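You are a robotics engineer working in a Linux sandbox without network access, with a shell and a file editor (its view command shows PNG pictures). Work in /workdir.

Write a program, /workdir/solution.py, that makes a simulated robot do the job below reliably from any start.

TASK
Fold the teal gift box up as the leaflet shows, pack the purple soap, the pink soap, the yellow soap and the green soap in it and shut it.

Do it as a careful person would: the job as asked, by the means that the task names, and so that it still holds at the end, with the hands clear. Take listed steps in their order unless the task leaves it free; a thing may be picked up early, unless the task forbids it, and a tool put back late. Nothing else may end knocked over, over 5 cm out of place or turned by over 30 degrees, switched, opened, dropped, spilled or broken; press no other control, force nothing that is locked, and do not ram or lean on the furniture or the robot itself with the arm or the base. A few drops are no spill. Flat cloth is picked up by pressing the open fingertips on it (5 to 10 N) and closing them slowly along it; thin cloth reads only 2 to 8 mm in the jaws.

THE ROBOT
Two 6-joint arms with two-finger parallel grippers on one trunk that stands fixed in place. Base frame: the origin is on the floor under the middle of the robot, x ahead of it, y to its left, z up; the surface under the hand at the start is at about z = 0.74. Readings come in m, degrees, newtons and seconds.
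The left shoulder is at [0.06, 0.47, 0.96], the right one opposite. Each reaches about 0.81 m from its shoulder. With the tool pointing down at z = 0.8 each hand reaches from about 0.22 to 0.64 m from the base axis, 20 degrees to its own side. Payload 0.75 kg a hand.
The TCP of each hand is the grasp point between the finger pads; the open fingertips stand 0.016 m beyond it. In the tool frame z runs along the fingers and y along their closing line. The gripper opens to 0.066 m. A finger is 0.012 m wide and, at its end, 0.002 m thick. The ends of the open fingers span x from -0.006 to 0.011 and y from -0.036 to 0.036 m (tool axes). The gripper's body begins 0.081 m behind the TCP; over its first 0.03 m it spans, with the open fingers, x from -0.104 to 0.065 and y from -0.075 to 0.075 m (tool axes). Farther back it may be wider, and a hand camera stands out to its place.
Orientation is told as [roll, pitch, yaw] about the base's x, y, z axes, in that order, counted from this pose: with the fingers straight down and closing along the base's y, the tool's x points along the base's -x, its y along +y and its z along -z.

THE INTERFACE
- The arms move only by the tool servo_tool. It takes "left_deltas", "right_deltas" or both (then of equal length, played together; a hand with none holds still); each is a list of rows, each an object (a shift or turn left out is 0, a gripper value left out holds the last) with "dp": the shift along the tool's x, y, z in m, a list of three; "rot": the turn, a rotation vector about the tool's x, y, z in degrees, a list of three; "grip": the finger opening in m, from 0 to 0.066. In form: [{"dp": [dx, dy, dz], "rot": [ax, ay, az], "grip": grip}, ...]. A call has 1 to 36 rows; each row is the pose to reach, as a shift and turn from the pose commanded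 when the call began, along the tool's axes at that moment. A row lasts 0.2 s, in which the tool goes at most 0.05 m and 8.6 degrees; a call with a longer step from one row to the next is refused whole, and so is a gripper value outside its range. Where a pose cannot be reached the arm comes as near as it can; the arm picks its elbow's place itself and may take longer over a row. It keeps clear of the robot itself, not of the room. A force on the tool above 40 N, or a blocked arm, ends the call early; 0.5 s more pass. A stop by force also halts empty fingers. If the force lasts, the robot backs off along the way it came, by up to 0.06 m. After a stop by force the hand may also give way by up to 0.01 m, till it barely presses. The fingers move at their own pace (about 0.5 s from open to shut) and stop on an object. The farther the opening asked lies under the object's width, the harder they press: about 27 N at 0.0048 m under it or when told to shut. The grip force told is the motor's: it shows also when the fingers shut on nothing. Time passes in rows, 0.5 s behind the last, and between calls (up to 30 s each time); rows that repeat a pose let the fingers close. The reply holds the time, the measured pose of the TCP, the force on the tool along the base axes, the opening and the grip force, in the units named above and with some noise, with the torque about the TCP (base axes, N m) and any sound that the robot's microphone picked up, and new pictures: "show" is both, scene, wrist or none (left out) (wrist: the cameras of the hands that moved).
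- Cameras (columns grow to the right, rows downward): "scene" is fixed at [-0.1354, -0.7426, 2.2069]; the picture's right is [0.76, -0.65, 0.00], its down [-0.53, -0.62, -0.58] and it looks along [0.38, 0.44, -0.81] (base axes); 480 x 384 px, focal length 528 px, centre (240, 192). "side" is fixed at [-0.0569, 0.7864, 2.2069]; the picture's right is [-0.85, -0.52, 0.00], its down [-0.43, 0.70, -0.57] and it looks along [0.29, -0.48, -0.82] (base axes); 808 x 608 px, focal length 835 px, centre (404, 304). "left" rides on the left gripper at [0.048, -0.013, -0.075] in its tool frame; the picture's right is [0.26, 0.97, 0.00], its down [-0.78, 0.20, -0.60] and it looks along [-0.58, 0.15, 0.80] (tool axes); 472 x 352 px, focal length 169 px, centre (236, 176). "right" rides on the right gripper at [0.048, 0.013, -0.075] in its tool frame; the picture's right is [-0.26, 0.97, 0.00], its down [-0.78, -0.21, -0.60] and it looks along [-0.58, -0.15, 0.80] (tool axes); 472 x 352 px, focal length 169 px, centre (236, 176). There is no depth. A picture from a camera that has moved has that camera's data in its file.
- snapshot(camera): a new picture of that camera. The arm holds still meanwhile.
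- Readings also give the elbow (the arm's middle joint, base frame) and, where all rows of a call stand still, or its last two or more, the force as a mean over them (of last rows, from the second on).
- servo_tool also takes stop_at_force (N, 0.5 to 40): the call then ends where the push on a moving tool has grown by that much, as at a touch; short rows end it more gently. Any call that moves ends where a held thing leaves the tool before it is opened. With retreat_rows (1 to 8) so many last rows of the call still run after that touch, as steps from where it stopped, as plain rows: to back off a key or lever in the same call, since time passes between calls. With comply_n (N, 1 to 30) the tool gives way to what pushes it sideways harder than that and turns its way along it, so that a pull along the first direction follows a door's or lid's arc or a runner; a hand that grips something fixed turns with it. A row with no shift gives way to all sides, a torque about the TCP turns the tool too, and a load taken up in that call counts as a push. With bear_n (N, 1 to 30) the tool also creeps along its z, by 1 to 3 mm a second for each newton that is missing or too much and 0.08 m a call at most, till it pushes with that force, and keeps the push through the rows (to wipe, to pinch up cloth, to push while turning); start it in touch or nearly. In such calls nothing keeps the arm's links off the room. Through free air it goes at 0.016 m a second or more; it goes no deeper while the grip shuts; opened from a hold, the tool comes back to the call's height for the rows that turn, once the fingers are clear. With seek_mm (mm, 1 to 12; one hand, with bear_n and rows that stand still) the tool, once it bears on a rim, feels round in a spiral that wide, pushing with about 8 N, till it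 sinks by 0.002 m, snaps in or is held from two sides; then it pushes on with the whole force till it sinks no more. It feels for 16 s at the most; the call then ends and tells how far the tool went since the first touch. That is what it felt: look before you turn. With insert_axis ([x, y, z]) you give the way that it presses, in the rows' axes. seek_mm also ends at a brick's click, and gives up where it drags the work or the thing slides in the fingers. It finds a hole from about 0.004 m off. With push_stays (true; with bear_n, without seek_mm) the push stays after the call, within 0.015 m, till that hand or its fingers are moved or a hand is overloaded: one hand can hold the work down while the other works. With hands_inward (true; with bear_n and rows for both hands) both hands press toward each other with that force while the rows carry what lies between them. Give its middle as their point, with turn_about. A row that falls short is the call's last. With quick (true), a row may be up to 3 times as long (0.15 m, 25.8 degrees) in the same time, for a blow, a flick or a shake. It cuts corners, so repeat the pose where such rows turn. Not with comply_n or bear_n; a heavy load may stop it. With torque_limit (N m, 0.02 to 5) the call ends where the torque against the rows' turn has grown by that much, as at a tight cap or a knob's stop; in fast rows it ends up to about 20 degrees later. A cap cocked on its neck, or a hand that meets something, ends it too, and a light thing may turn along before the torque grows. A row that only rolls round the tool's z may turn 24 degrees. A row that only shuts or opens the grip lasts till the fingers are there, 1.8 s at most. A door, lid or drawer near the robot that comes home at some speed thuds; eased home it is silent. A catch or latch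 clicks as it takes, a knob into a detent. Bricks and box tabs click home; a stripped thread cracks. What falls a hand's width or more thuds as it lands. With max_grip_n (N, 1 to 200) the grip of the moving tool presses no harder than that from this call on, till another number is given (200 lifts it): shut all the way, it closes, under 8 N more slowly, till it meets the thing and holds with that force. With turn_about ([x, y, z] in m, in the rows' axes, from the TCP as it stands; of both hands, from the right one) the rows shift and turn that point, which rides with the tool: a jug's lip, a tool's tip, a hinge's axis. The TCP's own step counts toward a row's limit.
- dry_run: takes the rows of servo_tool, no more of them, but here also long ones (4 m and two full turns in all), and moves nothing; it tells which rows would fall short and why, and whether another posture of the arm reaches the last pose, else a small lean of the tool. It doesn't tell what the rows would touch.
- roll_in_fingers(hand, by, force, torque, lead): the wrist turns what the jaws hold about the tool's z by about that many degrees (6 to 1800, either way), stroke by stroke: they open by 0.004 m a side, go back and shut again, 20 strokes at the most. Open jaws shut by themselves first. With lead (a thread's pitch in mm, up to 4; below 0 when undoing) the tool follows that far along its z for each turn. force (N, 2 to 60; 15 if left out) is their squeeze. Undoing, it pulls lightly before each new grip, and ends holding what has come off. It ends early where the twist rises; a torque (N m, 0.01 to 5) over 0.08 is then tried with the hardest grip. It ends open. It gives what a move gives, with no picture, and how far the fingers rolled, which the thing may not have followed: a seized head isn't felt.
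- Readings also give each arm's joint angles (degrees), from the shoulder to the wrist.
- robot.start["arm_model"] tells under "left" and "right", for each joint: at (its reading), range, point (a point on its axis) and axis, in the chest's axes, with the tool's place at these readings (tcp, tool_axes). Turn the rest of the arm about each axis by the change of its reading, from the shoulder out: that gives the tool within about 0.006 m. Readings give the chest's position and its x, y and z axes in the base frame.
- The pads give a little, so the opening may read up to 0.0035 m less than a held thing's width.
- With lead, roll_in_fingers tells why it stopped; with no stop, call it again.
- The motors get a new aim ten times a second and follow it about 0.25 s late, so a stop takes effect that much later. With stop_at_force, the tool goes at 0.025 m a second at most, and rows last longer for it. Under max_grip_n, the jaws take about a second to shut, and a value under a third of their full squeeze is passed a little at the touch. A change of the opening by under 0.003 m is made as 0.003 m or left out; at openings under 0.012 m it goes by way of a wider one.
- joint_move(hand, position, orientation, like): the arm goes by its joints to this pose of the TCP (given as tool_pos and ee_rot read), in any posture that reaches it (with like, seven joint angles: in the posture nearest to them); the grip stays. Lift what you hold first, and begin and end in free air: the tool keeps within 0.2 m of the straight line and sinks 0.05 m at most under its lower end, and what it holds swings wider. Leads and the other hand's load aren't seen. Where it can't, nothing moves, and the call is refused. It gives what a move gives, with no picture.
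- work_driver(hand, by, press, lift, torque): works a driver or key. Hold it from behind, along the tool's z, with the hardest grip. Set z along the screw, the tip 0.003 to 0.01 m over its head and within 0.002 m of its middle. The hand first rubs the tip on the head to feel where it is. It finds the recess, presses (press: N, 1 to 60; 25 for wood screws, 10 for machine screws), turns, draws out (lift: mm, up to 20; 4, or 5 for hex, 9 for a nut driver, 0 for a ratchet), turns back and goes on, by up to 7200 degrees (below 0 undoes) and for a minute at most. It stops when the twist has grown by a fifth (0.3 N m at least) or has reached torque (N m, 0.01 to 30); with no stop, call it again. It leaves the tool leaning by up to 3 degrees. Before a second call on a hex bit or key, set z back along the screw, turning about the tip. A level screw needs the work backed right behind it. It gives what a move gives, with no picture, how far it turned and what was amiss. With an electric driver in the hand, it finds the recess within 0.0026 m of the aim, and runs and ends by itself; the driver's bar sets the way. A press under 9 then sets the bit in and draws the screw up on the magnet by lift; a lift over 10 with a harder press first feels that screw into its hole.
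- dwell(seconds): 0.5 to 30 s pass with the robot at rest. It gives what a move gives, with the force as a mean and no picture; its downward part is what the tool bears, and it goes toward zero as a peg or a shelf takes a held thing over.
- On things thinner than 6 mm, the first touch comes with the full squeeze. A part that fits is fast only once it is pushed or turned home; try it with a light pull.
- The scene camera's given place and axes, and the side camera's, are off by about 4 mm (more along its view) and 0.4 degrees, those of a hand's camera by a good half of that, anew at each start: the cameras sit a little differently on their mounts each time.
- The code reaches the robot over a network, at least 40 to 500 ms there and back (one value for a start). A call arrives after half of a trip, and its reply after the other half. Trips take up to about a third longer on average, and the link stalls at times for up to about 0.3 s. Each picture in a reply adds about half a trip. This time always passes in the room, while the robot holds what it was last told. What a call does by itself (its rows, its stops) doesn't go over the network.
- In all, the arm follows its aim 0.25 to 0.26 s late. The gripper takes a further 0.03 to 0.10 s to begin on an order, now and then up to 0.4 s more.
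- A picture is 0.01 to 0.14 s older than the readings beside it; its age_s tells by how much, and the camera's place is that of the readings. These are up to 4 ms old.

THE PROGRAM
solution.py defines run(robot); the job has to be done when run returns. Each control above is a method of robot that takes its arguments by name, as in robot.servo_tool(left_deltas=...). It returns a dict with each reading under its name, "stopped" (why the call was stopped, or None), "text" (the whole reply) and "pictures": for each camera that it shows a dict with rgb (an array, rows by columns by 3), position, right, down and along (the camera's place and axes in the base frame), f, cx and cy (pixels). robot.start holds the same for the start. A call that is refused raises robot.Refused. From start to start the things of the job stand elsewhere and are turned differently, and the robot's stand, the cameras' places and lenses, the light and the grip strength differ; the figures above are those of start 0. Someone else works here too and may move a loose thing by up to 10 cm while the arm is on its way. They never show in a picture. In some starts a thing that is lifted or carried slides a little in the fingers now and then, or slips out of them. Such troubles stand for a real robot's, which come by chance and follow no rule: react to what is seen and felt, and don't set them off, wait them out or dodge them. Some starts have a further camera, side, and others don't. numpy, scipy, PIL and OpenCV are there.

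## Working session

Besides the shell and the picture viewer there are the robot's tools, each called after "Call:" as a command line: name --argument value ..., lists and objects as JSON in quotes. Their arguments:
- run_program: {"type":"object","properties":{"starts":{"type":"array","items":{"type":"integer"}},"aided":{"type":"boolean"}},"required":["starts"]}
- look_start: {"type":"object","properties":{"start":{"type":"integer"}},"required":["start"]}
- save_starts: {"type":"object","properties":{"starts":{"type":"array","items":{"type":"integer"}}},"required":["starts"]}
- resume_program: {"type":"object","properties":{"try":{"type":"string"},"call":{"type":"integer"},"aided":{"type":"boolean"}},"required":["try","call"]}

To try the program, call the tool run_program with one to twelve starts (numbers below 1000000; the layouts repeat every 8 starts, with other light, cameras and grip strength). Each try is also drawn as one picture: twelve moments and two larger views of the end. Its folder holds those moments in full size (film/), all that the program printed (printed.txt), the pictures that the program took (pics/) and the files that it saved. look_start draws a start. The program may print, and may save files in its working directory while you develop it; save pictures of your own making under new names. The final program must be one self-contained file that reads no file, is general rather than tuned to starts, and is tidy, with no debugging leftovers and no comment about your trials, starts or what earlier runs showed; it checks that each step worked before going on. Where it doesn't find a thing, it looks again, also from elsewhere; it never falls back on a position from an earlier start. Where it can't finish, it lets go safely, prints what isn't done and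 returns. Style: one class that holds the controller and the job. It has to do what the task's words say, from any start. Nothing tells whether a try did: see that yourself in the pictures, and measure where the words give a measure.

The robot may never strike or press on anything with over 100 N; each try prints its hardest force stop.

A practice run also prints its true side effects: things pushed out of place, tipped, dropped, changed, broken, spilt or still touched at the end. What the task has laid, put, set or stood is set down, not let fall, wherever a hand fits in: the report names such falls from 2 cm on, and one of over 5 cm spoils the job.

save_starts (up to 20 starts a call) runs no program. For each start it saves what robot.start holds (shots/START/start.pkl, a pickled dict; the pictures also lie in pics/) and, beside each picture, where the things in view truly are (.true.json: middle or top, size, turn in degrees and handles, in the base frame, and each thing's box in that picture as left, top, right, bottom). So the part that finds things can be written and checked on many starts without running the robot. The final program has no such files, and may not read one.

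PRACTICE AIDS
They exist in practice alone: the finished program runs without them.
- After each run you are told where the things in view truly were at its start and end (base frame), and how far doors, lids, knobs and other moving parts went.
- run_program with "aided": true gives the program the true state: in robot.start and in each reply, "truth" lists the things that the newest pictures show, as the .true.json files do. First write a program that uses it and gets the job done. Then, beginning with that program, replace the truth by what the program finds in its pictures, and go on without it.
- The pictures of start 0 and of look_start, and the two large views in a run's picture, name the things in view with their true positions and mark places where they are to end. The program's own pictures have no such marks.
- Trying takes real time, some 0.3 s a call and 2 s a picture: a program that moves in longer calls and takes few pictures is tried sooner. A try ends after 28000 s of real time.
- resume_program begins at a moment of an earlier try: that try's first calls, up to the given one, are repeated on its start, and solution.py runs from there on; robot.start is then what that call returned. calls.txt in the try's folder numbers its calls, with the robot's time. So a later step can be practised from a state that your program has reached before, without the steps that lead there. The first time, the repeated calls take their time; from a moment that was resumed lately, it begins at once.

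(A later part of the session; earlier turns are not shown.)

View /tmp/v.png

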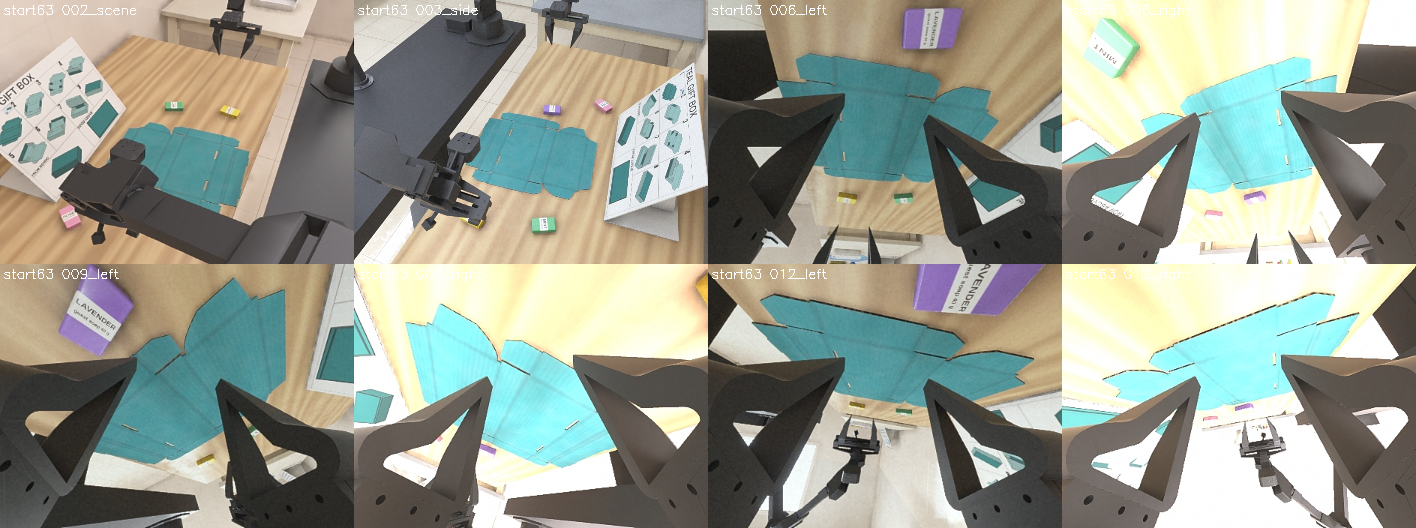

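```bash
cd /workdir; cat dev/dbg.py; cat dev/p0_head.py
```

```text
import pickle, base64, traceback, time
np.set_printoptions(precision=4,suppress=True,linewidth=220)
SHORT={'left side':'left side','right side':'right side','front wall':'front','wall top':'top','inner wall':'inner','back wall':'back','lid':'lid','lid flap':'tuck','left lid wing':'left wing','right lid wing':'right wing'}
def ab(n): return ''.join(w[0] for w in n.split()) if ' ' in n else n
class Dev(BoxPacker):
    def boot(s,state=None):
        s.log=[]; s.looks=[]; s.shots=[]; s.n=0; s.truth={}
        if state:
            d=pickle.loads(base64.b64decode(state)); s.__dict__.update(d)
            s.reading=dict(s.reading,**{k:v for k,v in s.robot.start.items()})
            s.robot.start['pictures']=dict.fromkeys(d.get('cams',('scene',)))
            if 'fixed' not in d: s.fixed=tuple(c for c in s.robot.start['pictures'] if c not in HANDS)
            if 'calibrated' not in d: s.calibrated=dict(s.offset)
            if not hasattr(s,'gain'): s.gain=dict.fromkeys(('left','right','scene','side'),1.0)
            if not hasattr(s,'adrift'): s.adrift=set()
            if not hasattr(s,'looks'): s.looks=[]
            if 'goal' not in d:
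                s.goal={}; [s.rebase(h) for h in HANDS]
        s.note(s.robot.start)
    def note(s,r):
        for t in r.get('truth') or []:
            n=t['name'].replace('teal gift box ',''); s.truth[SHORT.get(n,n)]=dict(t,n=s.n)
    def call(s,control,**a):
        r=super().call(control,**a); s.n+=1; s.note(r)
        s.log.append(dict(n=s.n,r={k:v for k,v in r.items() if k!='pictures'},offset=dict(s.offset),aim=dict(s.aim),heading=dict(s.heading),box=s.box.copy(),folds=dict(s.folds)))
        for l in r['text'].split('\n'):
            if any(w in l for w in('reach','sound','clear','click','short','hear','stopped')): print('  >',s.n,l[:160])
        return r
    def report(s,*a):
        if s.dry: return
        if len(a)==1 and s.truth: s.tr(a[0])
        else: print(s.n,*a)
    def play(s,tracks,**k):
        st={h:(s.aim[h]+s.offset[h],s.grip[h]) for h in HANDS}; worst={}
        for i in range(0,len(next(iter(tracks.values()))),1):
            for h,t in tracks.items(): st[h]=(t[i][0]+s.offset[h],t[i][1])
            if s.dry:
                for n,v in clearances(s,st,tracks if k.get('free') and i>2 else ()).items(): worst[n]=min(worst.get(n,1),v)
        bad={n:round(v*1000) for n,v in worst.items() if v<(.022 if 'j6' in n else .015 if 'table' in n else .012)}
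        bad,s.lastbad={n:v for n,v in bad.items() if v<s.lastbad.get(n,99)-1},bad
        if bad: print('  !! call',s.n+1,traceback.extract_stack()[-3].name,traceback.extract_stack()[-4].name,bad)
        return super().play(tracks,**k)
    carrier=None; dry=False; shown={}; lastbad={}
    def soap(s,n):
        t=s.truth[n+' soap']; return np.r_[np.array(t['centre'][:2])+s.tdelta[:2],s.box[2],(t['yaw']+180)%180-90]
    def ck(s,name):
        if s.dry: return
        s.cams=list(s.robot.start['pictures']); d={k:v for k,v in s.__dict__.items() if k not in('robot','log','looks','shots','raw_rgb')}; d['reading']={k:v for k,v in s.reading.items() if k!='pictures'}
        pickle.dump(d,open(f'ck_{name}.pkl','wb')); print('== ck',name,'call',s.n,'t',s.reading['t'])
    def tr(s,tag=''):
        if s.dry: return
        b=s.truth.get('teal gift box'); 
        f=' '.join('%s=%.0f'%(''.join(w[0] for w in n.split()) if ' ' in n else n,t['now']) for n,t in sorted(s.truth.items()) if 'now' in t and t['n']==s.n and abs(t['now']-s.shown.get(n,0))>1.5)
        s.shown={**s.shown,**{n:t['now'] for n,t in s.truth.items() if 'now' in t and t['n']==s.n and abs(t['now']-s.shown.get(n,0))>1.5}}
        print(s.n,tag,'|',f,'|',(b['centre'],b['yaw']+90,b['tilt']) if b and b['n']==s.n else '','| err L',s.err('left'),'R',s.err('right'),'Ft %.1f %.1f'%(s.ft('left'),s.ft('right')))
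    def balanced(s,x):
        s.raw_rgb=x['rgb']; return super().balanced(x)
    def shot(s,c,reply=None):
        r=super().shot(c,reply); s.shots.append(dict(r,rgb=s.raw_rgb,overexposed=None,n=s.n,truth=dict(s.truth),box=s.box.copy(),folds=dict(s.folds),offset=dict(s.offset))); return r
    def look(s,*g,**k):
        if s.dry:
            if g: s.folds.update(g[0])
            return [None]
        b=s.box.copy(); r=super().look(*g,**k)
        e=''
        if s.truth:
            if not hasattr(s,'tdelta'): s.tdelta=s.box-s.tbox(); print('tdelta',s.tdelta)
            e=(s.box-s.tbox()-s.tdelta)*[1000,1000,1000,1]; e[3]=(e[3]+180)%360-180; e='err %s'%e[[0,1,3]].round(1)
        fr=[f.name for f in traceback.extract_stack()]; tag=fr[-2][:3]+':'+fr[-3]
        print(s.n,tag,'a%.2f'%s.report_fit,'mv',((s.box-b)*[1000,1000,1000,1])[[0,1,3]].round().astype(int),e,' '.join('%s=%.0f~%.0f(%s)'%(ab(n),s.folds[n],s.report_sd[n],s.truth.get(n,{}).get('now')) for n in (g[0] if g else ())))
        return r
    def report_second(s,shots,guesses,short):
        if short or not SECOND: return
        keep=s.box.copy(),dict(s.folds),dict(s.offset)
        s.attempt(s.look_closer,shots,guesses)
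        s.box,s.folds,s.offset=keep; [s.rebase(h) for h in HANDS]
    def find_soap(s,n,shots,*a):
        if s.dry: return True
        r=super().find_soap(n,shots,*a); t=s.truth.get(n+' soap'); e=''
        if t and r and hasattr(s,'tdelta'):
            e=(s.soaps[n]-s.soap(n))*[1000,1000,0,1]; e[3]=(e[3]+90)%180-90; e='err %s'%e[[0,1,3]].round().astype(int)
        if a or len(shots)==1 or not r or s.report_soap<.45 or n not in s.told: print(s.n,n,'%.2f'%s.report_soap,s.soaps.get(n),e)
        s.told=s.told|{n}
        return r
    told=set()
    def survey(s):
        if s.dry: return
        super().survey()
        if s.truth: s.tdelta=s.box-s.tbox(); print('tdelta',s.tdelta,'true edge',s.edge-s.tdelta[0])
    def check_grip(s,*a):
        if not s.dry: super().check_grip(*a)
    def ft(s,h):
        q=s.read_joints(h); c=s.solve_joints(h,*s.command[h],q)[0]; at,tool,P,A=s.links(h,q)
        m=np.cross(A[0],at+tool@TIP-P[0]); return (c-q)[0]*STIFFNESS[0]/np.linalg.norm(m)*np.sign(m[0])
    def tbox(s):
        A=[[0,0,0]];B=[s.truth['teal gift box']['centre']]
        T=panel_poses({n:t['now'] for n,t in s.truth.items() if 'now' in t})
        mid={'front ear':.1327,'back ear':.1327}
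        for n,t in s.truth.items():
            if n in PANELS and t['n']==s.truth['teal gift box']['n'] and n in('left side','right side','front','back'):
                A.append([*PANELS[n][1],0]);B.append(t['pivot'])
        A=np.array(A)[:,:2];B=np.array(B)[:,:2];a=A-A.mean(0);b=B-B.mean(0)
        yaw=np.degrees(np.arctan2((a[:,0]*b[:,1]-a[:,1]*b[:,0]).sum(),(a*b).sum())) if len(A)>2 else s.truth['teal gift box']['yaw']+90
        return np.r_[B.mean(0)-turn(Z,yaw)[:2,:2]@A.mean(0),.74,yaw]
    def sync(s):
        if s.dry: return
        if not hasattr(s,'tdelta'): s.tdelta=s.box-s.tbox()
        s.box=s.tbox()+s.tdelta
    def err(s,h):
        return np.round(1000*(s.true_pose(h)[0]-s.goal[h][0])).astype(int)
def job(s,first=0,last=8):
    for i,(n,f) in list(enumerate(s.stages()))[first:last+1]:
        f(); s.ck(str(i+1)); s.done=i+1
import builtins,io
_out=[]
def print(*a):
    t=' '.join(str(x) for x in a); _out.append(t)
    if 'clearances' in globals() or VERBOSE or any(w in t for w in('Trouble','Error','SUMMARY',': the ')) and not t.startswith('  >'): builtins.print(t[-300:] if 'Error' in t else t[:150])
VERBOSE=False
SECOND=False
def run(robot):
    if STATE:
        s=Dev.__new__(Dev); s.robot=robot
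    else: s=Dev(robot)
    s.boot(STATE); s.dry='clearances' in globals()
    if s.dry: robot.s=s
    try: main(s)
    except Trouble as t: print('Trouble',t)
    except Exception: print(traceback.format_exc()[-1500:])
    if not s.dry:
        print('SUMMARY done',getattr(s,'done',0),'calls',s.n,' '.join('%s=%.0f'%(ab(n),t['now']) for n,t in sorted(s.truth.items()) if 'now' in t)); open('out.txt','w').write('\n'.join(_out)+'\n')
    if not s.dry: pickle.dump(dict(shots=s.shots,calibrated=s.calibrated,tdelta=getattr(s,'tdelta',None),log=s.log,offset=s.offset,mount=s.mount,chain=s.chain,lag_data=s.lag_data),open('log.pkl','wb'))
"""Fold the teal gift box as its leaflet shows, pack the four soaps in it and shut it.

The hand cameras and the arms are first calibrated on the flat blank. From then on a model of the cut
pattern is fitted to the pictures before each touch and after each step, so that every crease is seen
to have stayed folded before the next one is begun. Card springs back, so creases are bent well past
their angle and held. The joints are soft, so a goal carries the force with which the fingers are to push.

Lengths are in metres, angles in degrees and forces in newtons.
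"""
import re
from contextlib import suppress
from functools import partial
from itertools import cycle

import cv2
import numpy as np
from scipy.ndimage import map_coordinates
from scipy.optimize import least_squares
from scipy.spatial.transform import Rotation

HANDS = ("left", "right")
SIGN = {"left": 1, "right": -1}
OTHER = {"left": "right", "right": "left"}
X, Y, Z = np.eye(3)
DOWN = np.diag([-1.0, 1.0, -1.0])  # tool axes at roll, pitch, yaw = 0
TIP = np.array([0.0015, 0.0, 0.016])  # middle of the fingertips, tool frame
OPEN = 0.066
CARD = 0.003
SOAP = np.array([0.062, 0.036, 0.018])
FLAT = 0.028  # a soap that reads less in the jaws stands on its edge
WOOD = np.array([190, 159, 118])  # the table's red, green and blue, to which all pictures are balanced
SOAP_HUES = {"purple": (240, 305), "pink": (315, 375), "yellow": (33, 75), "green": (100, 152)}
SLOTS = (0.0245, -0.0245, 0.073, -0.073)  # the soaps' places across the tray, the inner ones first
GRASPS = ((15, 0), (25, 0), (35, 0), (35, -25), (35, 25))  # the hand's lean and its turn against a soap, best first
SHUT = {"back": 87, "lid": 94, "tuck": 85}  # the creases of the shut box
SPRUNG = {"back": 52, "lid": 52, "tuck": 66}  # and of one whose lid has sprung open again
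ANY = -90  # as a crease's least angle: any will do
NEAR_BODY = 0.24  # behind this x a hand may meet the robot's body
CLEAR = 0.21  # the folding needs the table free this far to both sides
STIFFNESS = np.array([0.75, 4.8, 5.0, 0.5, 0.9, 0.2])  # of the joints, N m per degree

# How far joint offsets (degrees), the box (m, degrees) and a single picture's camera (mm, degrees) may be off.
SURVEY_SPREAD = {"offset": [1, 1, 1, 3, 3, 3], "box": [0.01, 0.01, 0.003, 2], "camera": [1.2] * 3 + [0.25] * 3}
LOOK_SPREAD = {"offset": [0.2] * 3 + [0.5] * 3, "box": [0.01, 0.01, 0.0002, 4], "camera": [0.3] * 3 + [0.1] * 3}

# From where the hands look at the flat blank: fingertips, yaw, lean and the way that they lean.
SURVEY = (((0, 0.15, 0.11), -90, 0, 90), ((-0.1, 0.13, 0.07), -45, 0, 90), ((0.07, 0.15, 0.07), -135, 15, 135),
          ((-0.08, 0.12, 0.07), 0, 30, 90), ((0, 0.16, 0.06), -90, 35, 90))

# Silhouette edges of the +y finger (tool frame, y counted from the jaw face).
FINGER_EDGES = np.array([
    [[-0.0012, 0.0001, 0.0160], [-0.0204, 0.0054, -0.0366]],
    [[-0.0018, 0.0002, 0.0150], [0.0040, 0.0001, 0.0165]],
    [[0.0074, 0.0034, 0.0186], [0.0174, 0.0222, -0.0284]],
    [[-0.0186, 0.0079, -0.0590], [-0.0186, 0.0079, -0.0694]]])

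# Rolling the front wall: the far fingertip's x and z, the opening, the hand's lean back, its push ahead and down.
BEHIND_WALL = ((-0.145, 0.045, 0, 0), (-0.118, 0.055, 0, 8, 0.5), (-0.092, 0.074, 0.01, 10, 0.6),
               (-0.064, 0.081, 0.03, 12, 0.8), (-0.043, 0.078, 0.06, 15, 1.5, 0.5),
               (-0.03, 0.067, 0.06, 22, 1.2, 1.5), (-0.022, 0.054, 0.045, 28, 1, 2))
BEHIND_CURL = ((-0.035, 0.03, OPEN, 6), (0.008, 0.037, OPEN, 6, 1.5), (0.002, 0.066, OPEN, 31, 1.5),
               (-0.022, 0.06, 0.04, 33, 1.5))
# The same, each after the angle by which the other hand leans its side out.
ROLL = ((11, -0.021, 0.052, 0.045, 28, 0, 2), (11, -0.019, 0.04, 0.044, 18, -0.5, 4), (9, -0.022, 0.028, 0.04, 8, 0, 5),
        (5.5, -0.03, 0.019, 0.031, 3, 1, 5), (3, -0.039, 0.015, 0.022, 0, 1, 5), (1.5, -0.047, 0.013, 0.013, 0, 1, 5))


def turn(axis, degrees):
    axis = np.asarray(axis, float)
    return Rotation.from_rotvec(np.radians(degrees) * axis / np.linalg.norm(axis)).as_matrix()


def from_vector(vector):
    return Rotation.from_rotvec(vector).as_matrix()


def to_vector(matrix):
    return Rotation.from_matrix(matrix).as_rotvec()


def polar(x, y):
    return np.hypot(x, y), np.degrees(np.arctan2(y, x))


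def mirrored(points):
    return [(x, -y) for x, y in points[::-1]]


def blank_panels():
    """The cut pattern in the box frame (x toward the lid, y to the left):
    name -> (parent, point on the crease, crease axis, outline)."""
    def whole(half):
        return half + mirrored(half)

    panels = {
        "base": (None, None, None, whole([(-0.0592, 0.1114), (0.0592, 0.1114)])),
        "front": ("base", (-0.0592, 0), Y, whole([(-0.1002, 0.1114), (-0.0592, 0.1114)])),
        "top": ("front", (-0.1002, 0), Y, whole([(-0.1069, 0.109), (-0.1002, 0.109)])),
        "inner": ("top", (-0.1069, 0), Y, whole([(-0.145, 0.1067), (-0.1069, 0.109)])),
        "back": ("base", (0.0592, 0), -Y, whole([(0.0592, 0.1114), (0.1003, 0.1114)])),
        "lid": ("back", (0.1003, 0), -Y, whole([(0.1003, 0.108), (0.2087, 0.108)])),
        "tuck": ("lid", (0.2087, 0), -Y, whole([(0.2087, 0.1017), (0.2407, 0.091)]))}
    for hand, sign in SIGN.items():
        put = list if sign > 0 else mirrored
        side = hand + " side"
        ear = [(0.0557, 0.1145), (0.0557, 0.151), (0.086, 0.151), (0.106, 0.140), (0.106, 0.1145)]
        panels[side] = ("base", (0, sign * 0.1114), sign * X, put(
            [(-0.0557, 0.1114), (-0.0557, 0.1528), (0.0557, 0.1528), (0.0557, 0.1114)]))
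        panels[hand + " front ear"] = (side, (-0.0557, 0), Y, put([(-x, y) for x, y in ear[::-1]]))
        panels[hand + " back ear"] = (side, (0.0557, 0), -Y, put(ear))
        panels[hand + " wing"] = ("lid", (0, sign * 0.107), sign * X, put(
            [(0.106, 0.107), (0.1123, 0.121), (0.1267, 0.1317), (0.1443, 0.140),
             (0.189, 0.140), (0.2017, 0.107)]))
    return panels


def blank_map():
    """Each panel's number, from 1, on a 1 mm grid about the box frame's origin."""
    grid = np.zeros((1000, 1000), np.uint8)
    for number, (*_, outline) in enumerate(PANELS.values(), 1):
        cv2.fillPoly(grid, [np.round((np.array(outline)[:, ::-1] + 0.5) * 16000).astype(np.int32)], number, shift=4)
    return grid


def blank_rims():
    """Points round every panel: the panel's index, the point and the outward normal."""
    rims = []
    for index, (*_, outline) in enumerate(PANELS.values()):
        for start, end in zip(np.array(outline), np.roll(outline, -1, 0)):
            length = np.linalg.norm(end - start)
            along = (end - start) / length
            for point in start + np.arange(0.003, length - 0.002, 0.004)[:, None] * along:
                on_tab = point[0] < -0.14 and 0.04 < abs(point[1]) < 0.082
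                if not on_tab:
                    rims.append((index, [*point, 0], [-along[1], along[0], 0]))
    return [np.array(column) for column in zip(*rims)]


PANELS = blank_panels()
BLANK = blank_map()
RIMS = blank_rims()


def panel_poses(folds):
    """Rotation and shift of each panel in the box frame for these crease angles."""
    poses = {}
    for name, (parent, point, axis, _) in PANELS.items():
        if parent is None:
            poses[name] = (np.eye(3), np.zeros(3))
            continue
        rotation = turn(axis, folds.get(name, 0.0))
        pivot = np.array([*point, CARD / 2])
        outer, shift = poses[parent]
        poses[name] = (outer @ rotation, outer @ (pivot - rotation @ pivot) + shift)
    return poses


def placed_panels(box, folds):
    """Rotations and shifts of all panels in the base frame."""
    rotations, shifts = (np.array(column) for column in zip(*panel_poses(folds).values()))
    axes = turn(Z, box[3])
    return axes @ rotations, shifts @ axes.T + box[:3]


def rays_through(view, pixels):
    return np.concatenate([(pixels - view["centre"]) / view["f"], np.ones_like(pixels[..., :1])], -1) @ view["axes"]


def covered(view, pixels, panels):
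    """Which of these pixels show the card."""
    rotations, shifts = panels
    eyes = np.einsum("pij,pi->pj", rotations, view["position"] - shifts)[:, None]
    ways = rays_through(view, pixels) @ rotations
    reach = (CARD / 2 - eyes[..., 2]) / (ways[..., 2] + 1e-12)
    cells = np.clip((eyes[..., :2] + reach[..., None] * ways[..., :2]) * 1000 + 500.5, 0, 999).astype(int)
    return ((BLANK[cells[..., 0], cells[..., 1]] == np.arange(1, len(shifts) + 1)[:, None]) & (reach > 0)).any(0)


def project(view, points):
    local = (points - view["position"]) @ view["axes"].T
    depth = np.maximum(local[..., 2:], 1e-3)
    return view["centre"] + view["f"] * local[..., :2] / depth


def silhouette(view, corners):
    """Which pixels show the convex body that has these corners."""
    mask = np.zeros(view["rgb"].shape[:2], np.uint8)
    outline = np.clip(project(view, corners) - 0.5, -2000, 2000)
    cv2.fillConvexPoly(mask, cv2.convexHull(np.round(outline * 16).astype(np.int32)), 1, shift=4)
    return mask > 0


def on_level(view, pixels, height):
    rays = rays_through(view, pixels)
    return view["position"] + rays * (height - view["position"][2]) / np.minimum(rays[..., 2:], -1e-3)


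def from_above(view, xs, ys, height):
    """The picture's colours on a level grid, with a row for each x."""
    grid = np.stack(np.meshgrid(xs, ys, height, indexing="ij"), -1)[:, :, 0]
    pixels = project(view, grid).astype(np.float32) - 0.5
    return cv2.remap(view["rgb"], pixels[..., 0], pixels[..., 1], cv2.INTER_LINEAR)


def profiles(image, pixels, normals, offsets):
    """The image sampled along a short line through each pixel."""
    at = pixels[:, None] + offsets[None, :, None] * normals[:, None] - 0.5
    return map_coordinates(image, [at[..., 1], at[..., 0]], order=1, cval=np.nan)


def peaks(score, offsets):
    """Height and sub-sample place of each row's highest peak."""
    rows = np.arange(len(score))
    best = score.argmax(1)
    inner = np.clip(best, 2, score.shape[1] - 3)
    height = score[rows, best] * (best == inner)
    near = np.arange(-2, 3)
    weight = np.maximum(score[rows[:, None], inner[:, None] + near] - 0.6 * height[:, None], 1e-9)
    return height, (weight * offsets[inner[:, None] + near]).sum(1) / weight.sum(1)


def soften(residual, scale):
    """Residuals whose squares give a Cauchy loss."""
    return np.sign(residual) * scale * np.sqrt(np.log1p((residual / scale) ** 2))


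class Trouble(Exception):
    """A step of the job did not work."""
```

```bash
cd /workdir; cat dev/p1_arm.py
```

```text
class BoxPacker:
    def __init__(self, robot):
        self.robot = robot
        self.reading = robot.start
        self.fixed = tuple(camera for camera in robot.start["pictures"] if camera not in HANDS)  # the fixed cameras
        self.chain = {hand: self.load_chain(robot.start["arm_model"][hand]) for hand in HANDS}
        self.offset = {hand: np.zeros(6) for hand in HANDS}  # true minus read joint angles
        self.calibrated = dict(self.offset)  # the offsets as the survey found them
        self.mount = {hand: np.zeros(6) for hand in HANDS}  # hand camera's error on its mount
        self.gain = {}  # each camera's white balance
        self.grip = {hand: robot.start[hand + "_gripper_width"] for hand in HANDS}
        self.aim, self.command, self.heading, self.goal = {}, {}, {}, {}
        self.adrift = set()  # the hands whose commanded pose is known only roughly
        self.lag_data = {hand: [] for hand in HANDS}
        self.lag = {hand: self.fit_lag(hand) for hand in HANDS}
        for hand in HANDS:
            self.command[hand] = self.read_pose(hand)
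            self.resync(hand)
        self.box = np.array([0, 0, 0.74, 0.0])  # x, y, z of the floor panel's middle, and its yaw
        self.folds = dict.fromkeys(PANELS, 0.0)  # the creases' angles
        self.edge = None  # x of the table's front edge
        self.soaps = {}  # x, y, z, yaw where each was last seen
        self.carrier = None  # the hand that holds a soap

    # ---- arm kinematics ----

    def load_chain(self, model):
        used = [0, 1, 3, 4, 5, 6]
        chest = np.array(self.reading["chest position"])
        axis = np.array(model["axis"])[used]
        return {"at": np.array(model["at"])[used], "range": np.array(model["range"])[used],
                "point": np.array(model["point"])[used] + chest,
                "axis": axis / np.linalg.norm(axis, axis=1)[:, None],
                "tcp": np.array(model["tcp"]) + chest,
                "tool": Rotation.from_matrix(np.array(model["tool_axes"]).T).as_matrix()}

    def links(self, hand, joints):
        """TCP, tool axes, and a point and the axis of each joint."""
        chain = self.chain[hand]
        turns = from_vector(chain["axis"] * np.radians(joints - chain["at"])[:, None])
        rotation, shift, points, axes = np.eye(3), np.zeros(3), [], []
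        for point, axis, local in zip(chain["point"], chain["axis"], turns):
            points.append(rotation @ point + shift)
            axes.append(rotation @ axis)
            shift = rotation @ (point - local @ point) + shift
            rotation = rotation @ local
        return rotation @ chain["tcp"] + shift, rotation @ chain["tool"], np.array(points), np.array(axes)

    def solve_joints(self, hand, position, rotation, seed):
        """Joint angles near the seed for a TCP pose, and whether the arm can take them."""
        joints = np.array(seed, float)
        for _ in range(60):
            at, tool, points, axes = self.links(hand, joints)
            error = np.r_[position - at, to_vector(rotation @ tool.T)]
            if np.abs(error).max() < 1e-5:
                break
            jacobian = np.vstack([np.cross(axes, at - points).T, axes.T])
            step = np.degrees(np.linalg.solve(jacobian.T @ jacobian + 1e-6 * np.eye(6), jacobian.T @ error))
            joints += step * min(1.0, 15.0 / np.abs(step).max())
        low, high = self.chain[hand]["range"].T
        inside = np.all(joints > low + 3) and np.all(joints < high - 3) and joints[2] > 20
        return joints, bool(inside and np.abs(error).max() < 1e-3)

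    def read_pose(self, hand):
        rotation = Rotation.from_euler("xyz", self.reading[hand + "_ee_rot"], degrees=True).as_matrix()
        return np.array(self.reading[hand + "_tool_pos"]), rotation @ DOWN

    def read_joints(self, hand):
        coarse = np.array(self.reading[hand + "_joint angles"])[[0, 1, 3, 4, 5, 6]]
        return self.solve_joints(hand, *self.read_pose(hand), coarse)[0]

    def true_pose(self, hand, joints=None):
        joints = self.read_joints(hand) if joints is None else joints
        return self.links(hand, joints + self.offset[hand])[:2]

    # ---- soft joints: sag and friction are learned and fed forward ----

    def lag_terms(self, hand, joints, heading):
        """Per joint: its gravity load, the way it last moved, and a constant."""
        at, tool, points, axes = self.links(hand, joints)
        masses = [(1, 0.8, 0.3 * points[1] + 0.7 * points[2]), (2, 0.32, 0.4 * points[2] + 0.6 * points[3]),
                  (3, 0.41, 0.3 * points[3] + 0.7 * points[4]), (4, 0.12, 0.5 * (points[4] + points[5])),
                  (5, 0.75, at + tool @ [-0.012, 0, -0.105])]
        load = np.zeros(6)
        for last, mass, centre in masses:
            arm = np.cross(centre - points[:last + 1], -9.81 * mass * Z)
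            load[:last + 1] += (arm * axes[:last + 1]).sum(1)
        return np.stack([load, -heading, np.ones(6)], 1)

    def fit_lag(self, hand):
        prior = np.array([[0, 0.1, 0], [0.14, 0.75, 0], [0.11, 0.4, 0], [0, 0.15, 0], [0, 0.15, 0], [0, 0.15, 0]])
        spread = np.array([[0.01, 0.1, 0.2], [0.05, 0.3, 0.5], [0.05, 0.2, 0.3],
                           [0.2, 0.1, 0.2], [0.2, 0.1, 0.2], [0.01, 0.1, 0.2]])
        fitted = []
        for j in range(6):
            rows = [terms[j] / 0.15 for terms, _ in self.lag_data[hand][-25:]]
            values = [lag[j] / 0.15 for _, lag in self.lag_data[hand][-25:]]
            rows += list(np.diag(1 / spread[j]))
            values += list(prior[j] / spread[j])
            fitted.append(np.linalg.lstsq(np.array(rows), np.array(values), rcond=None)[0])
        return np.array(fitted)

    def resync(self, hand):
        """Go on from the measured pose."""
        self.aim[hand], self.heading[hand] = self.read_joints(hand), np.zeros(6)
        self.rebase(hand)

    def set_adrift(self, hand):
        """Take the measured pose for the commanded one, which the robot has changed."""
        self.command[hand] = self.read_pose(hand)
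        self.adrift.add(hand)

    def command_for(self, hand, joints, give=0.0):
        """The pose to command so that the joints come to these angles."""
        lag = (self.lag_terms(hand, joints, self.heading[hand]) * self.lag[hand]).sum(1)
        return self.links(hand, joints + give - lag)[:2]

    def call(self, control, **arguments):
        try:
            reply = getattr(self.robot, control)(**arguments)
        except self.robot.Refused as refusal:
            for hand in HANDS:
                self.resync(hand)
            raise Trouble("the robot refused a move: %s" % refusal) from refusal
        if control not in ("snapshot", "dry_run"):
            self.reading = reply
        return reply

    def rows(self, hand, poses):
        origin, axes = self.command[hand]
        return [{"dp": (axes.T @ (position - origin)).tolist(),
                 "rot": np.degrees(to_vector(axes.T @ rotation)).tolist(),
                 "grip": float(np.clip(grip, 0, OPEN))} for position, rotation, grip in poses]

    def clear_of_body(self, hand, poses):
        """The poses, moved ahead as far as the arm needs to keep off the robot's body."""
        for _ in range(4):
            if min(position[0] for position, _, _ in poses) > NEAR_BODY:
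                break
            text = self.call("dry_run", **{hand + "_deltas": self.rows(hand, poses)})["text"]
            short = re.search(r"robot's body; short by ([\d.]+) m", text)
            if not short:
                break
            poses = [(position + min(float(short.group(1)) + 0.001, 0.004) * X, *rest) for position, *rest in poses]
        return poses

    def play(self, tracks, hold=1, show="none", free=False, **options):
        """Run both hands' lists of (read joint angles, grip, the joints' give), one row each."""
        commands = {}
        for hand, track in tracks.items():
            commands[hand] = []
            for joints, grip, give in track:
                self.heading[hand] = np.clip(self.heading[hand] + (joints - self.aim[hand]) / 0.08, -1, 1)
                self.aim[hand], self.grip[hand] = joints, grip
                commands[hand].append((*self.command_for(hand, joints, give), grip))
            commands[hand] += commands[hand][-1:] * hold
        count, first = len(next(iter(commands.values()))), 0
        while first < count:
            parts = {hand: self.clear_of_body(hand, poses[first:first + 36]) for hand, poses in commands.items()}
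            rows = {hand + "_deltas": self.rows(hand, poses) for hand, poses in parts.items()}
            reply = self.call("servo_tool", show=show if first + 36 >= count else "none", **rows, **options)
            if not reply["stopped"] and "out of reach" not in reply["text"]:
                first += 36
                self.command.update({hand: poses[-1][:2] for hand, poses in parts.items()})
                continue
            for hand in HANDS if reply["stopped"] else list(commands):
                commands.setdefault(hand, [(*self.command[hand], self.grip[hand])] * count)
                self.set_adrift(hand)
            if "left the tool" not in str(reply["stopped"]):
                for hand in commands:
                    self.resync(hand)
                raise Trouble("the arm was " + (reply["stopped"] or "led out of reach"))
            first = min(first + int(re.search(r"row (\d+)", reply["stopped"]).group(1)), count - 1)
        if free:
            for hand in tracks:
                self.learn_lag(hand)
        return reply

    def learn_lag(self, hand):
        """Learn from a hand at rest in free air how it trails its command; after a stop, where that command is."""
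        joints = self.read_joints(hand)
        lag = joints - self.solve_joints(hand, *self.command[hand], joints)[0]
        if hand in self.adrift:
            self.command[hand] = self.command_for(hand, joints)
            self.adrift.remove(hand)
        elif np.abs(lag).max() < 4:
            self.lag_data[hand].append((self.lag_terms(hand, joints, self.heading[hand]), lag))
            self.lag[hand] = self.fit_lag(hand)

    def give(self, hand, joints, force):
        """By how much the joints give when the fingertips push with this force."""
        at, tool, points, axes = self.links(hand, joints)
        return np.cross(axes, at + tool @ TIP - points) @ force / STIFFNESS

    def tilt_and_roll(self, hand, start, goal):
        """The turn between two goals as a tilt and a roll, taken the way round that the wrist allows."""
        change = start[1].T @ goal[1]
        axis = np.cross(Z, change[:, 2])
        tilt = axis * np.arccos(np.clip(change[2, 2], -1, 1)) / (np.linalg.norm(axis) + 1e-12)
        roll = to_vector(from_vector(-tilt) @ change)[2]
        if abs(roll) > 1:
            joints = self.solve_joints(hand, goal[0], start[1] @ from_vector(tilt), start[4])[0]
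            sense = np.sign(self.links(hand, joints)[3][5] @ goal[1][:, 2])
            if abs(joints[5] + sense * np.degrees(roll)) > 180:
                roll -= np.sign(roll) * 2 * np.pi
        return tilt, roll * Z

    def follow(self, paths, step=0.025, swing=5.5, **options):
        """Lead the hands in step through lists of goals (true TCP position, rotation, grip, push)."""
        length = max(len(path) for path in paths.values())
        last = {hand: self.goal[hand] for hand in paths}
        tracks = {hand: [] for hand in paths}
        for index in range(length):
            goals = {hand: path[min(index, len(path) - 1)] for hand, path in paths.items()}
            tips = {hand: [goal[0] + goal[1] @ TIP for goal in (last[hand], goals[hand])] for hand in paths}
            turns = {hand: self.tilt_and_roll(hand, last[hand], goals[hand]) for hand in paths}
            count = 1 + int(max(max(np.linalg.norm(tips[hand][1] - tips[hand][0]) / step,
                                    np.degrees(np.linalg.norm(sum(turns[hand]))) / swing,
                                    np.linalg.norm(goals[hand][3] - last[hand][3]) / 2.1) for hand in paths))
            for hand, (position, rotation, grip, push) in goals.items():
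                _, from_rotation, from_grip, from_push, joints = last[hand]
                grip = from_grip if grip is None else grip
                for part in np.arange(1, count + 1) / count:
                    axes = from_rotation @ from_vector(turns[hand][0] * part) @ from_vector(turns[hand][1] * part)
                    tip = tips[hand][0] + (tips[hand][1] - tips[hand][0]) * part
                    joints, possible = self.solve_joints(hand, tip - axes @ TIP, axes, joints)
                    if not possible:
                        raise Trouble("the %s hand cannot reach %s" % (hand, np.round(position, 3)))
                    give = self.give(hand, joints, from_push + (push - from_push) * part)
                    tracks[hand].append((joints - self.offset[hand], from_grip + (grip - from_grip) * part, give))
                last[hand] = (position, rotation, grip, push, joints)
        self.goal.update(last)
        return self.play(tracks, **options)

    def steer(self, paths, limit, **options):
        """Follow the paths goal by goal, and push up to limit harder where a soft waist joint gave way."""
        extra = {hand: np.zeros(3) for hand in paths}
        for goals in zip(*paths.values()):
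            self.follow({hand: [(*goal[:3], goal[3] + extra[hand])] for hand, goal in zip(paths, goals)}, **options)
            for hand in paths:
                at, tool, points, axes = self.links(hand, self.aim[hand])
                lever = np.cross(axes[0], at + tool @ TIP - points[0])
                torque = (self.aim[hand] - self.read_joints(hand))[0] * STIFFNESS[0]
                force = extra[hand] + torque * lever / (lever @ lever)
                extra[hand] = force * min(1.0, limit / (np.linalg.norm(force) + 1e-9))
            self.report("steer")

    def rebase(self, hand):
        """Take the joints' present aim as the goal to go on from."""
        joints = self.aim[hand] + self.offset[hand]
        self.goal[hand] = (*self.links(hand, joints)[:2], self.grip[hand], np.zeros(3), joints)

    # ---- poses in the box frame, given for the left hand and mirrored for the right ----

    def box_frame(self, frame=None):
        frame = self.box if frame is None else frame
        return turn(Z, frame[3]), frame[:3]

    def pose(self, hand, tip, yaw=-90.0, lean=0.0, toward=90.0, grip=None, finger=0, push=(0, 0, 0), frame=None):
        """The goal that puts the fingertips' middle (or finger +1 or -1) at tip. The tool
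        is turned by yaw, then its wrist leans by lean toward that compass direction."""
        mirror = np.diag([1.0, SIGN[hand], 1.0])
        rotation = turn(turn(Z, toward) @ Y, lean) @ turn(Z, yaw) @ DOWN
        width = self.grip[hand] if grip is None else grip
        position = np.asarray(tip, float) - rotation @ (TIP + finger * width / 2 * Y)
        axes, origin = self.box_frame(frame)
        return origin + axes @ mirror @ position, axes @ mirror @ rotation @ mirror, grip, axes @ mirror @ push

    def tip(self, hand, finger=0):
        """Where the fingertips are now, in that hand's (mirrored) box frame."""
        position, rotation = self.true_pose(hand)
        width = self.reading[hand + "_gripper_width"]
        point = position + rotation @ (TIP + SIGN[hand] * finger * width / 2 * Y)
        axes, origin = self.box_frame()
        return axes.T @ (point - origin) * [1, SIGN[hand], 1]

    def stands_at(self, place):
        return np.all(np.abs(self.box - place) < [0.02, 0.02, 1, 6])

    def rim_points(self):
        """Points round every panel of the box as it stands."""
        rotations, shifts = placed_panels(self.box, self.folds)
        return np.einsum("nij,nj->ni", rotations[RIMS[0]], RIMS[1]) + shifts[RIMS[0]]

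    def headroom(self):
        """A height over the table that clears the box."""
        return max(self.rim_points()[:, 2].max() - self.box[2] + 0.028, 0.07)

    def raised(self, goal, height=None):
        """The goal without push, lifted till both open fingertips are that high over the table."""
        position, rotation, grip = goal[:3]
        lowest = (position + rotation @ TIP)[2] - abs(rotation[2, 1]) * OPEN / 2 - self.box[2]
        height = self.headroom() if height is None else height
        return position + max(height - lowest, 0) * Z, rotation, grip, np.zeros(3)

    def eased(self, hand):
        """The hand's present goal without its push."""
        return (*self.goal[hand][:3], np.zeros(3))

    def travel(self, goals, height=None, **options):
        """Bring the hands to these goals by way of that height."""
        paths = {hand: [self.raised(self.goal[hand], height), self.raised(goal, height), goal]
                 for hand, goal in goals.items()}
        return self.follow(paths, free=True, **options)

    def both(self, goals, **options):
        """Lead both hands through the goals that a function gives for a hand."""
        return self.follow({hand: goals(hand) for hand in HANDS}, **options)

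    def wait(self, seconds):
        self.call("dwell", seconds=seconds)

    def width(self, hand):
        return self.reading[hand + "_gripper_width"]

    def grasp(self, hands, force, least, most):
        """Shut the fingers with that force on something whose thickness lies between least and most."""
        shut = {hand: [(*self.goal[hand][:2], 0.0, self.goal[hand][3])] for hand in hands}
        self.follow(shut, hold=5, max_grip_n=force)
        self.check_grip(hands, least, most)

    def check_grip(self, hands, least, most):
        for hand in hands:
            if not least < self.width(hand) < most:
                raise Trouble("the %s hand holds %.1f mm" % (hand, 1000 * self.width(hand)))

    def release(self, hands, width):
        self.follow({hand: [(*self.goal[hand][:2], width, np.zeros(3))] for hand in hands}, hold=2)

    def back_off(self):
        """Set down what is carried, ease off, open the fingers and draw both hands back the way that they point."""
        def draw(hand, shift, grip=None, **options):
            position, rotation = self.true_pose(hand)
            with suppress(Trouble):
                self.follow({hand: [(position + shift, rotation, grip, np.zeros(3))]}, step=0.01, **options)
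        if self.carrier and self.width(self.carrier) > 0.012:
            draw(self.carrier, (0.008 - self.tip(self.carrier)[2]) * Z, stop_at_force=12)
        self.carrier = None
        for hand in HANDS:
            draw(hand, 0.0, min(self.width(hand) + 0.025, OPEN), hold=2)
        for hand in HANDS:
            draw(hand, -0.04 * self.goal[hand][1][:, 2])

    def reaches(self, hand, goal):
        return self.solve_joints(hand, goal[0], goal[1], self.goal[hand][4])[1]

    def table(self):
        """The robot's own frame, at the table's height."""
        return self.box * [0, 0, 1, 0]

    def over_box(self, hand):
        """The pose from which the hand's camera sees the whole box."""
        return self.pose(hand, (0.38, 0.165, 0.17), -90, 35, grip=OPEN, frame=self.table())

    def over_middle(self, hand):
        """The pose from which the hand's camera looks straight down into the box."""
        return self.pose(hand, (0.38, 0.1, 0.15), 0, 0, grip=OPEN, frame=self.table())

    def over_side(self, hand):
        """The pose from which the hand's camera sees its side of the table."""
        return self.pose(hand, (0.42, 0.33, 0.19), -90, 15, grip=OPEN, frame=self.table())

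    def rise_to(self, pose):
        """Lift the hands over everything and take them to that pose."""
        height = self.headroom() + 0.03
        self.both(lambda hand: [self.eased(hand), self.raised(self.goal[hand], height), pose(hand)], hold=2, free=True)
```

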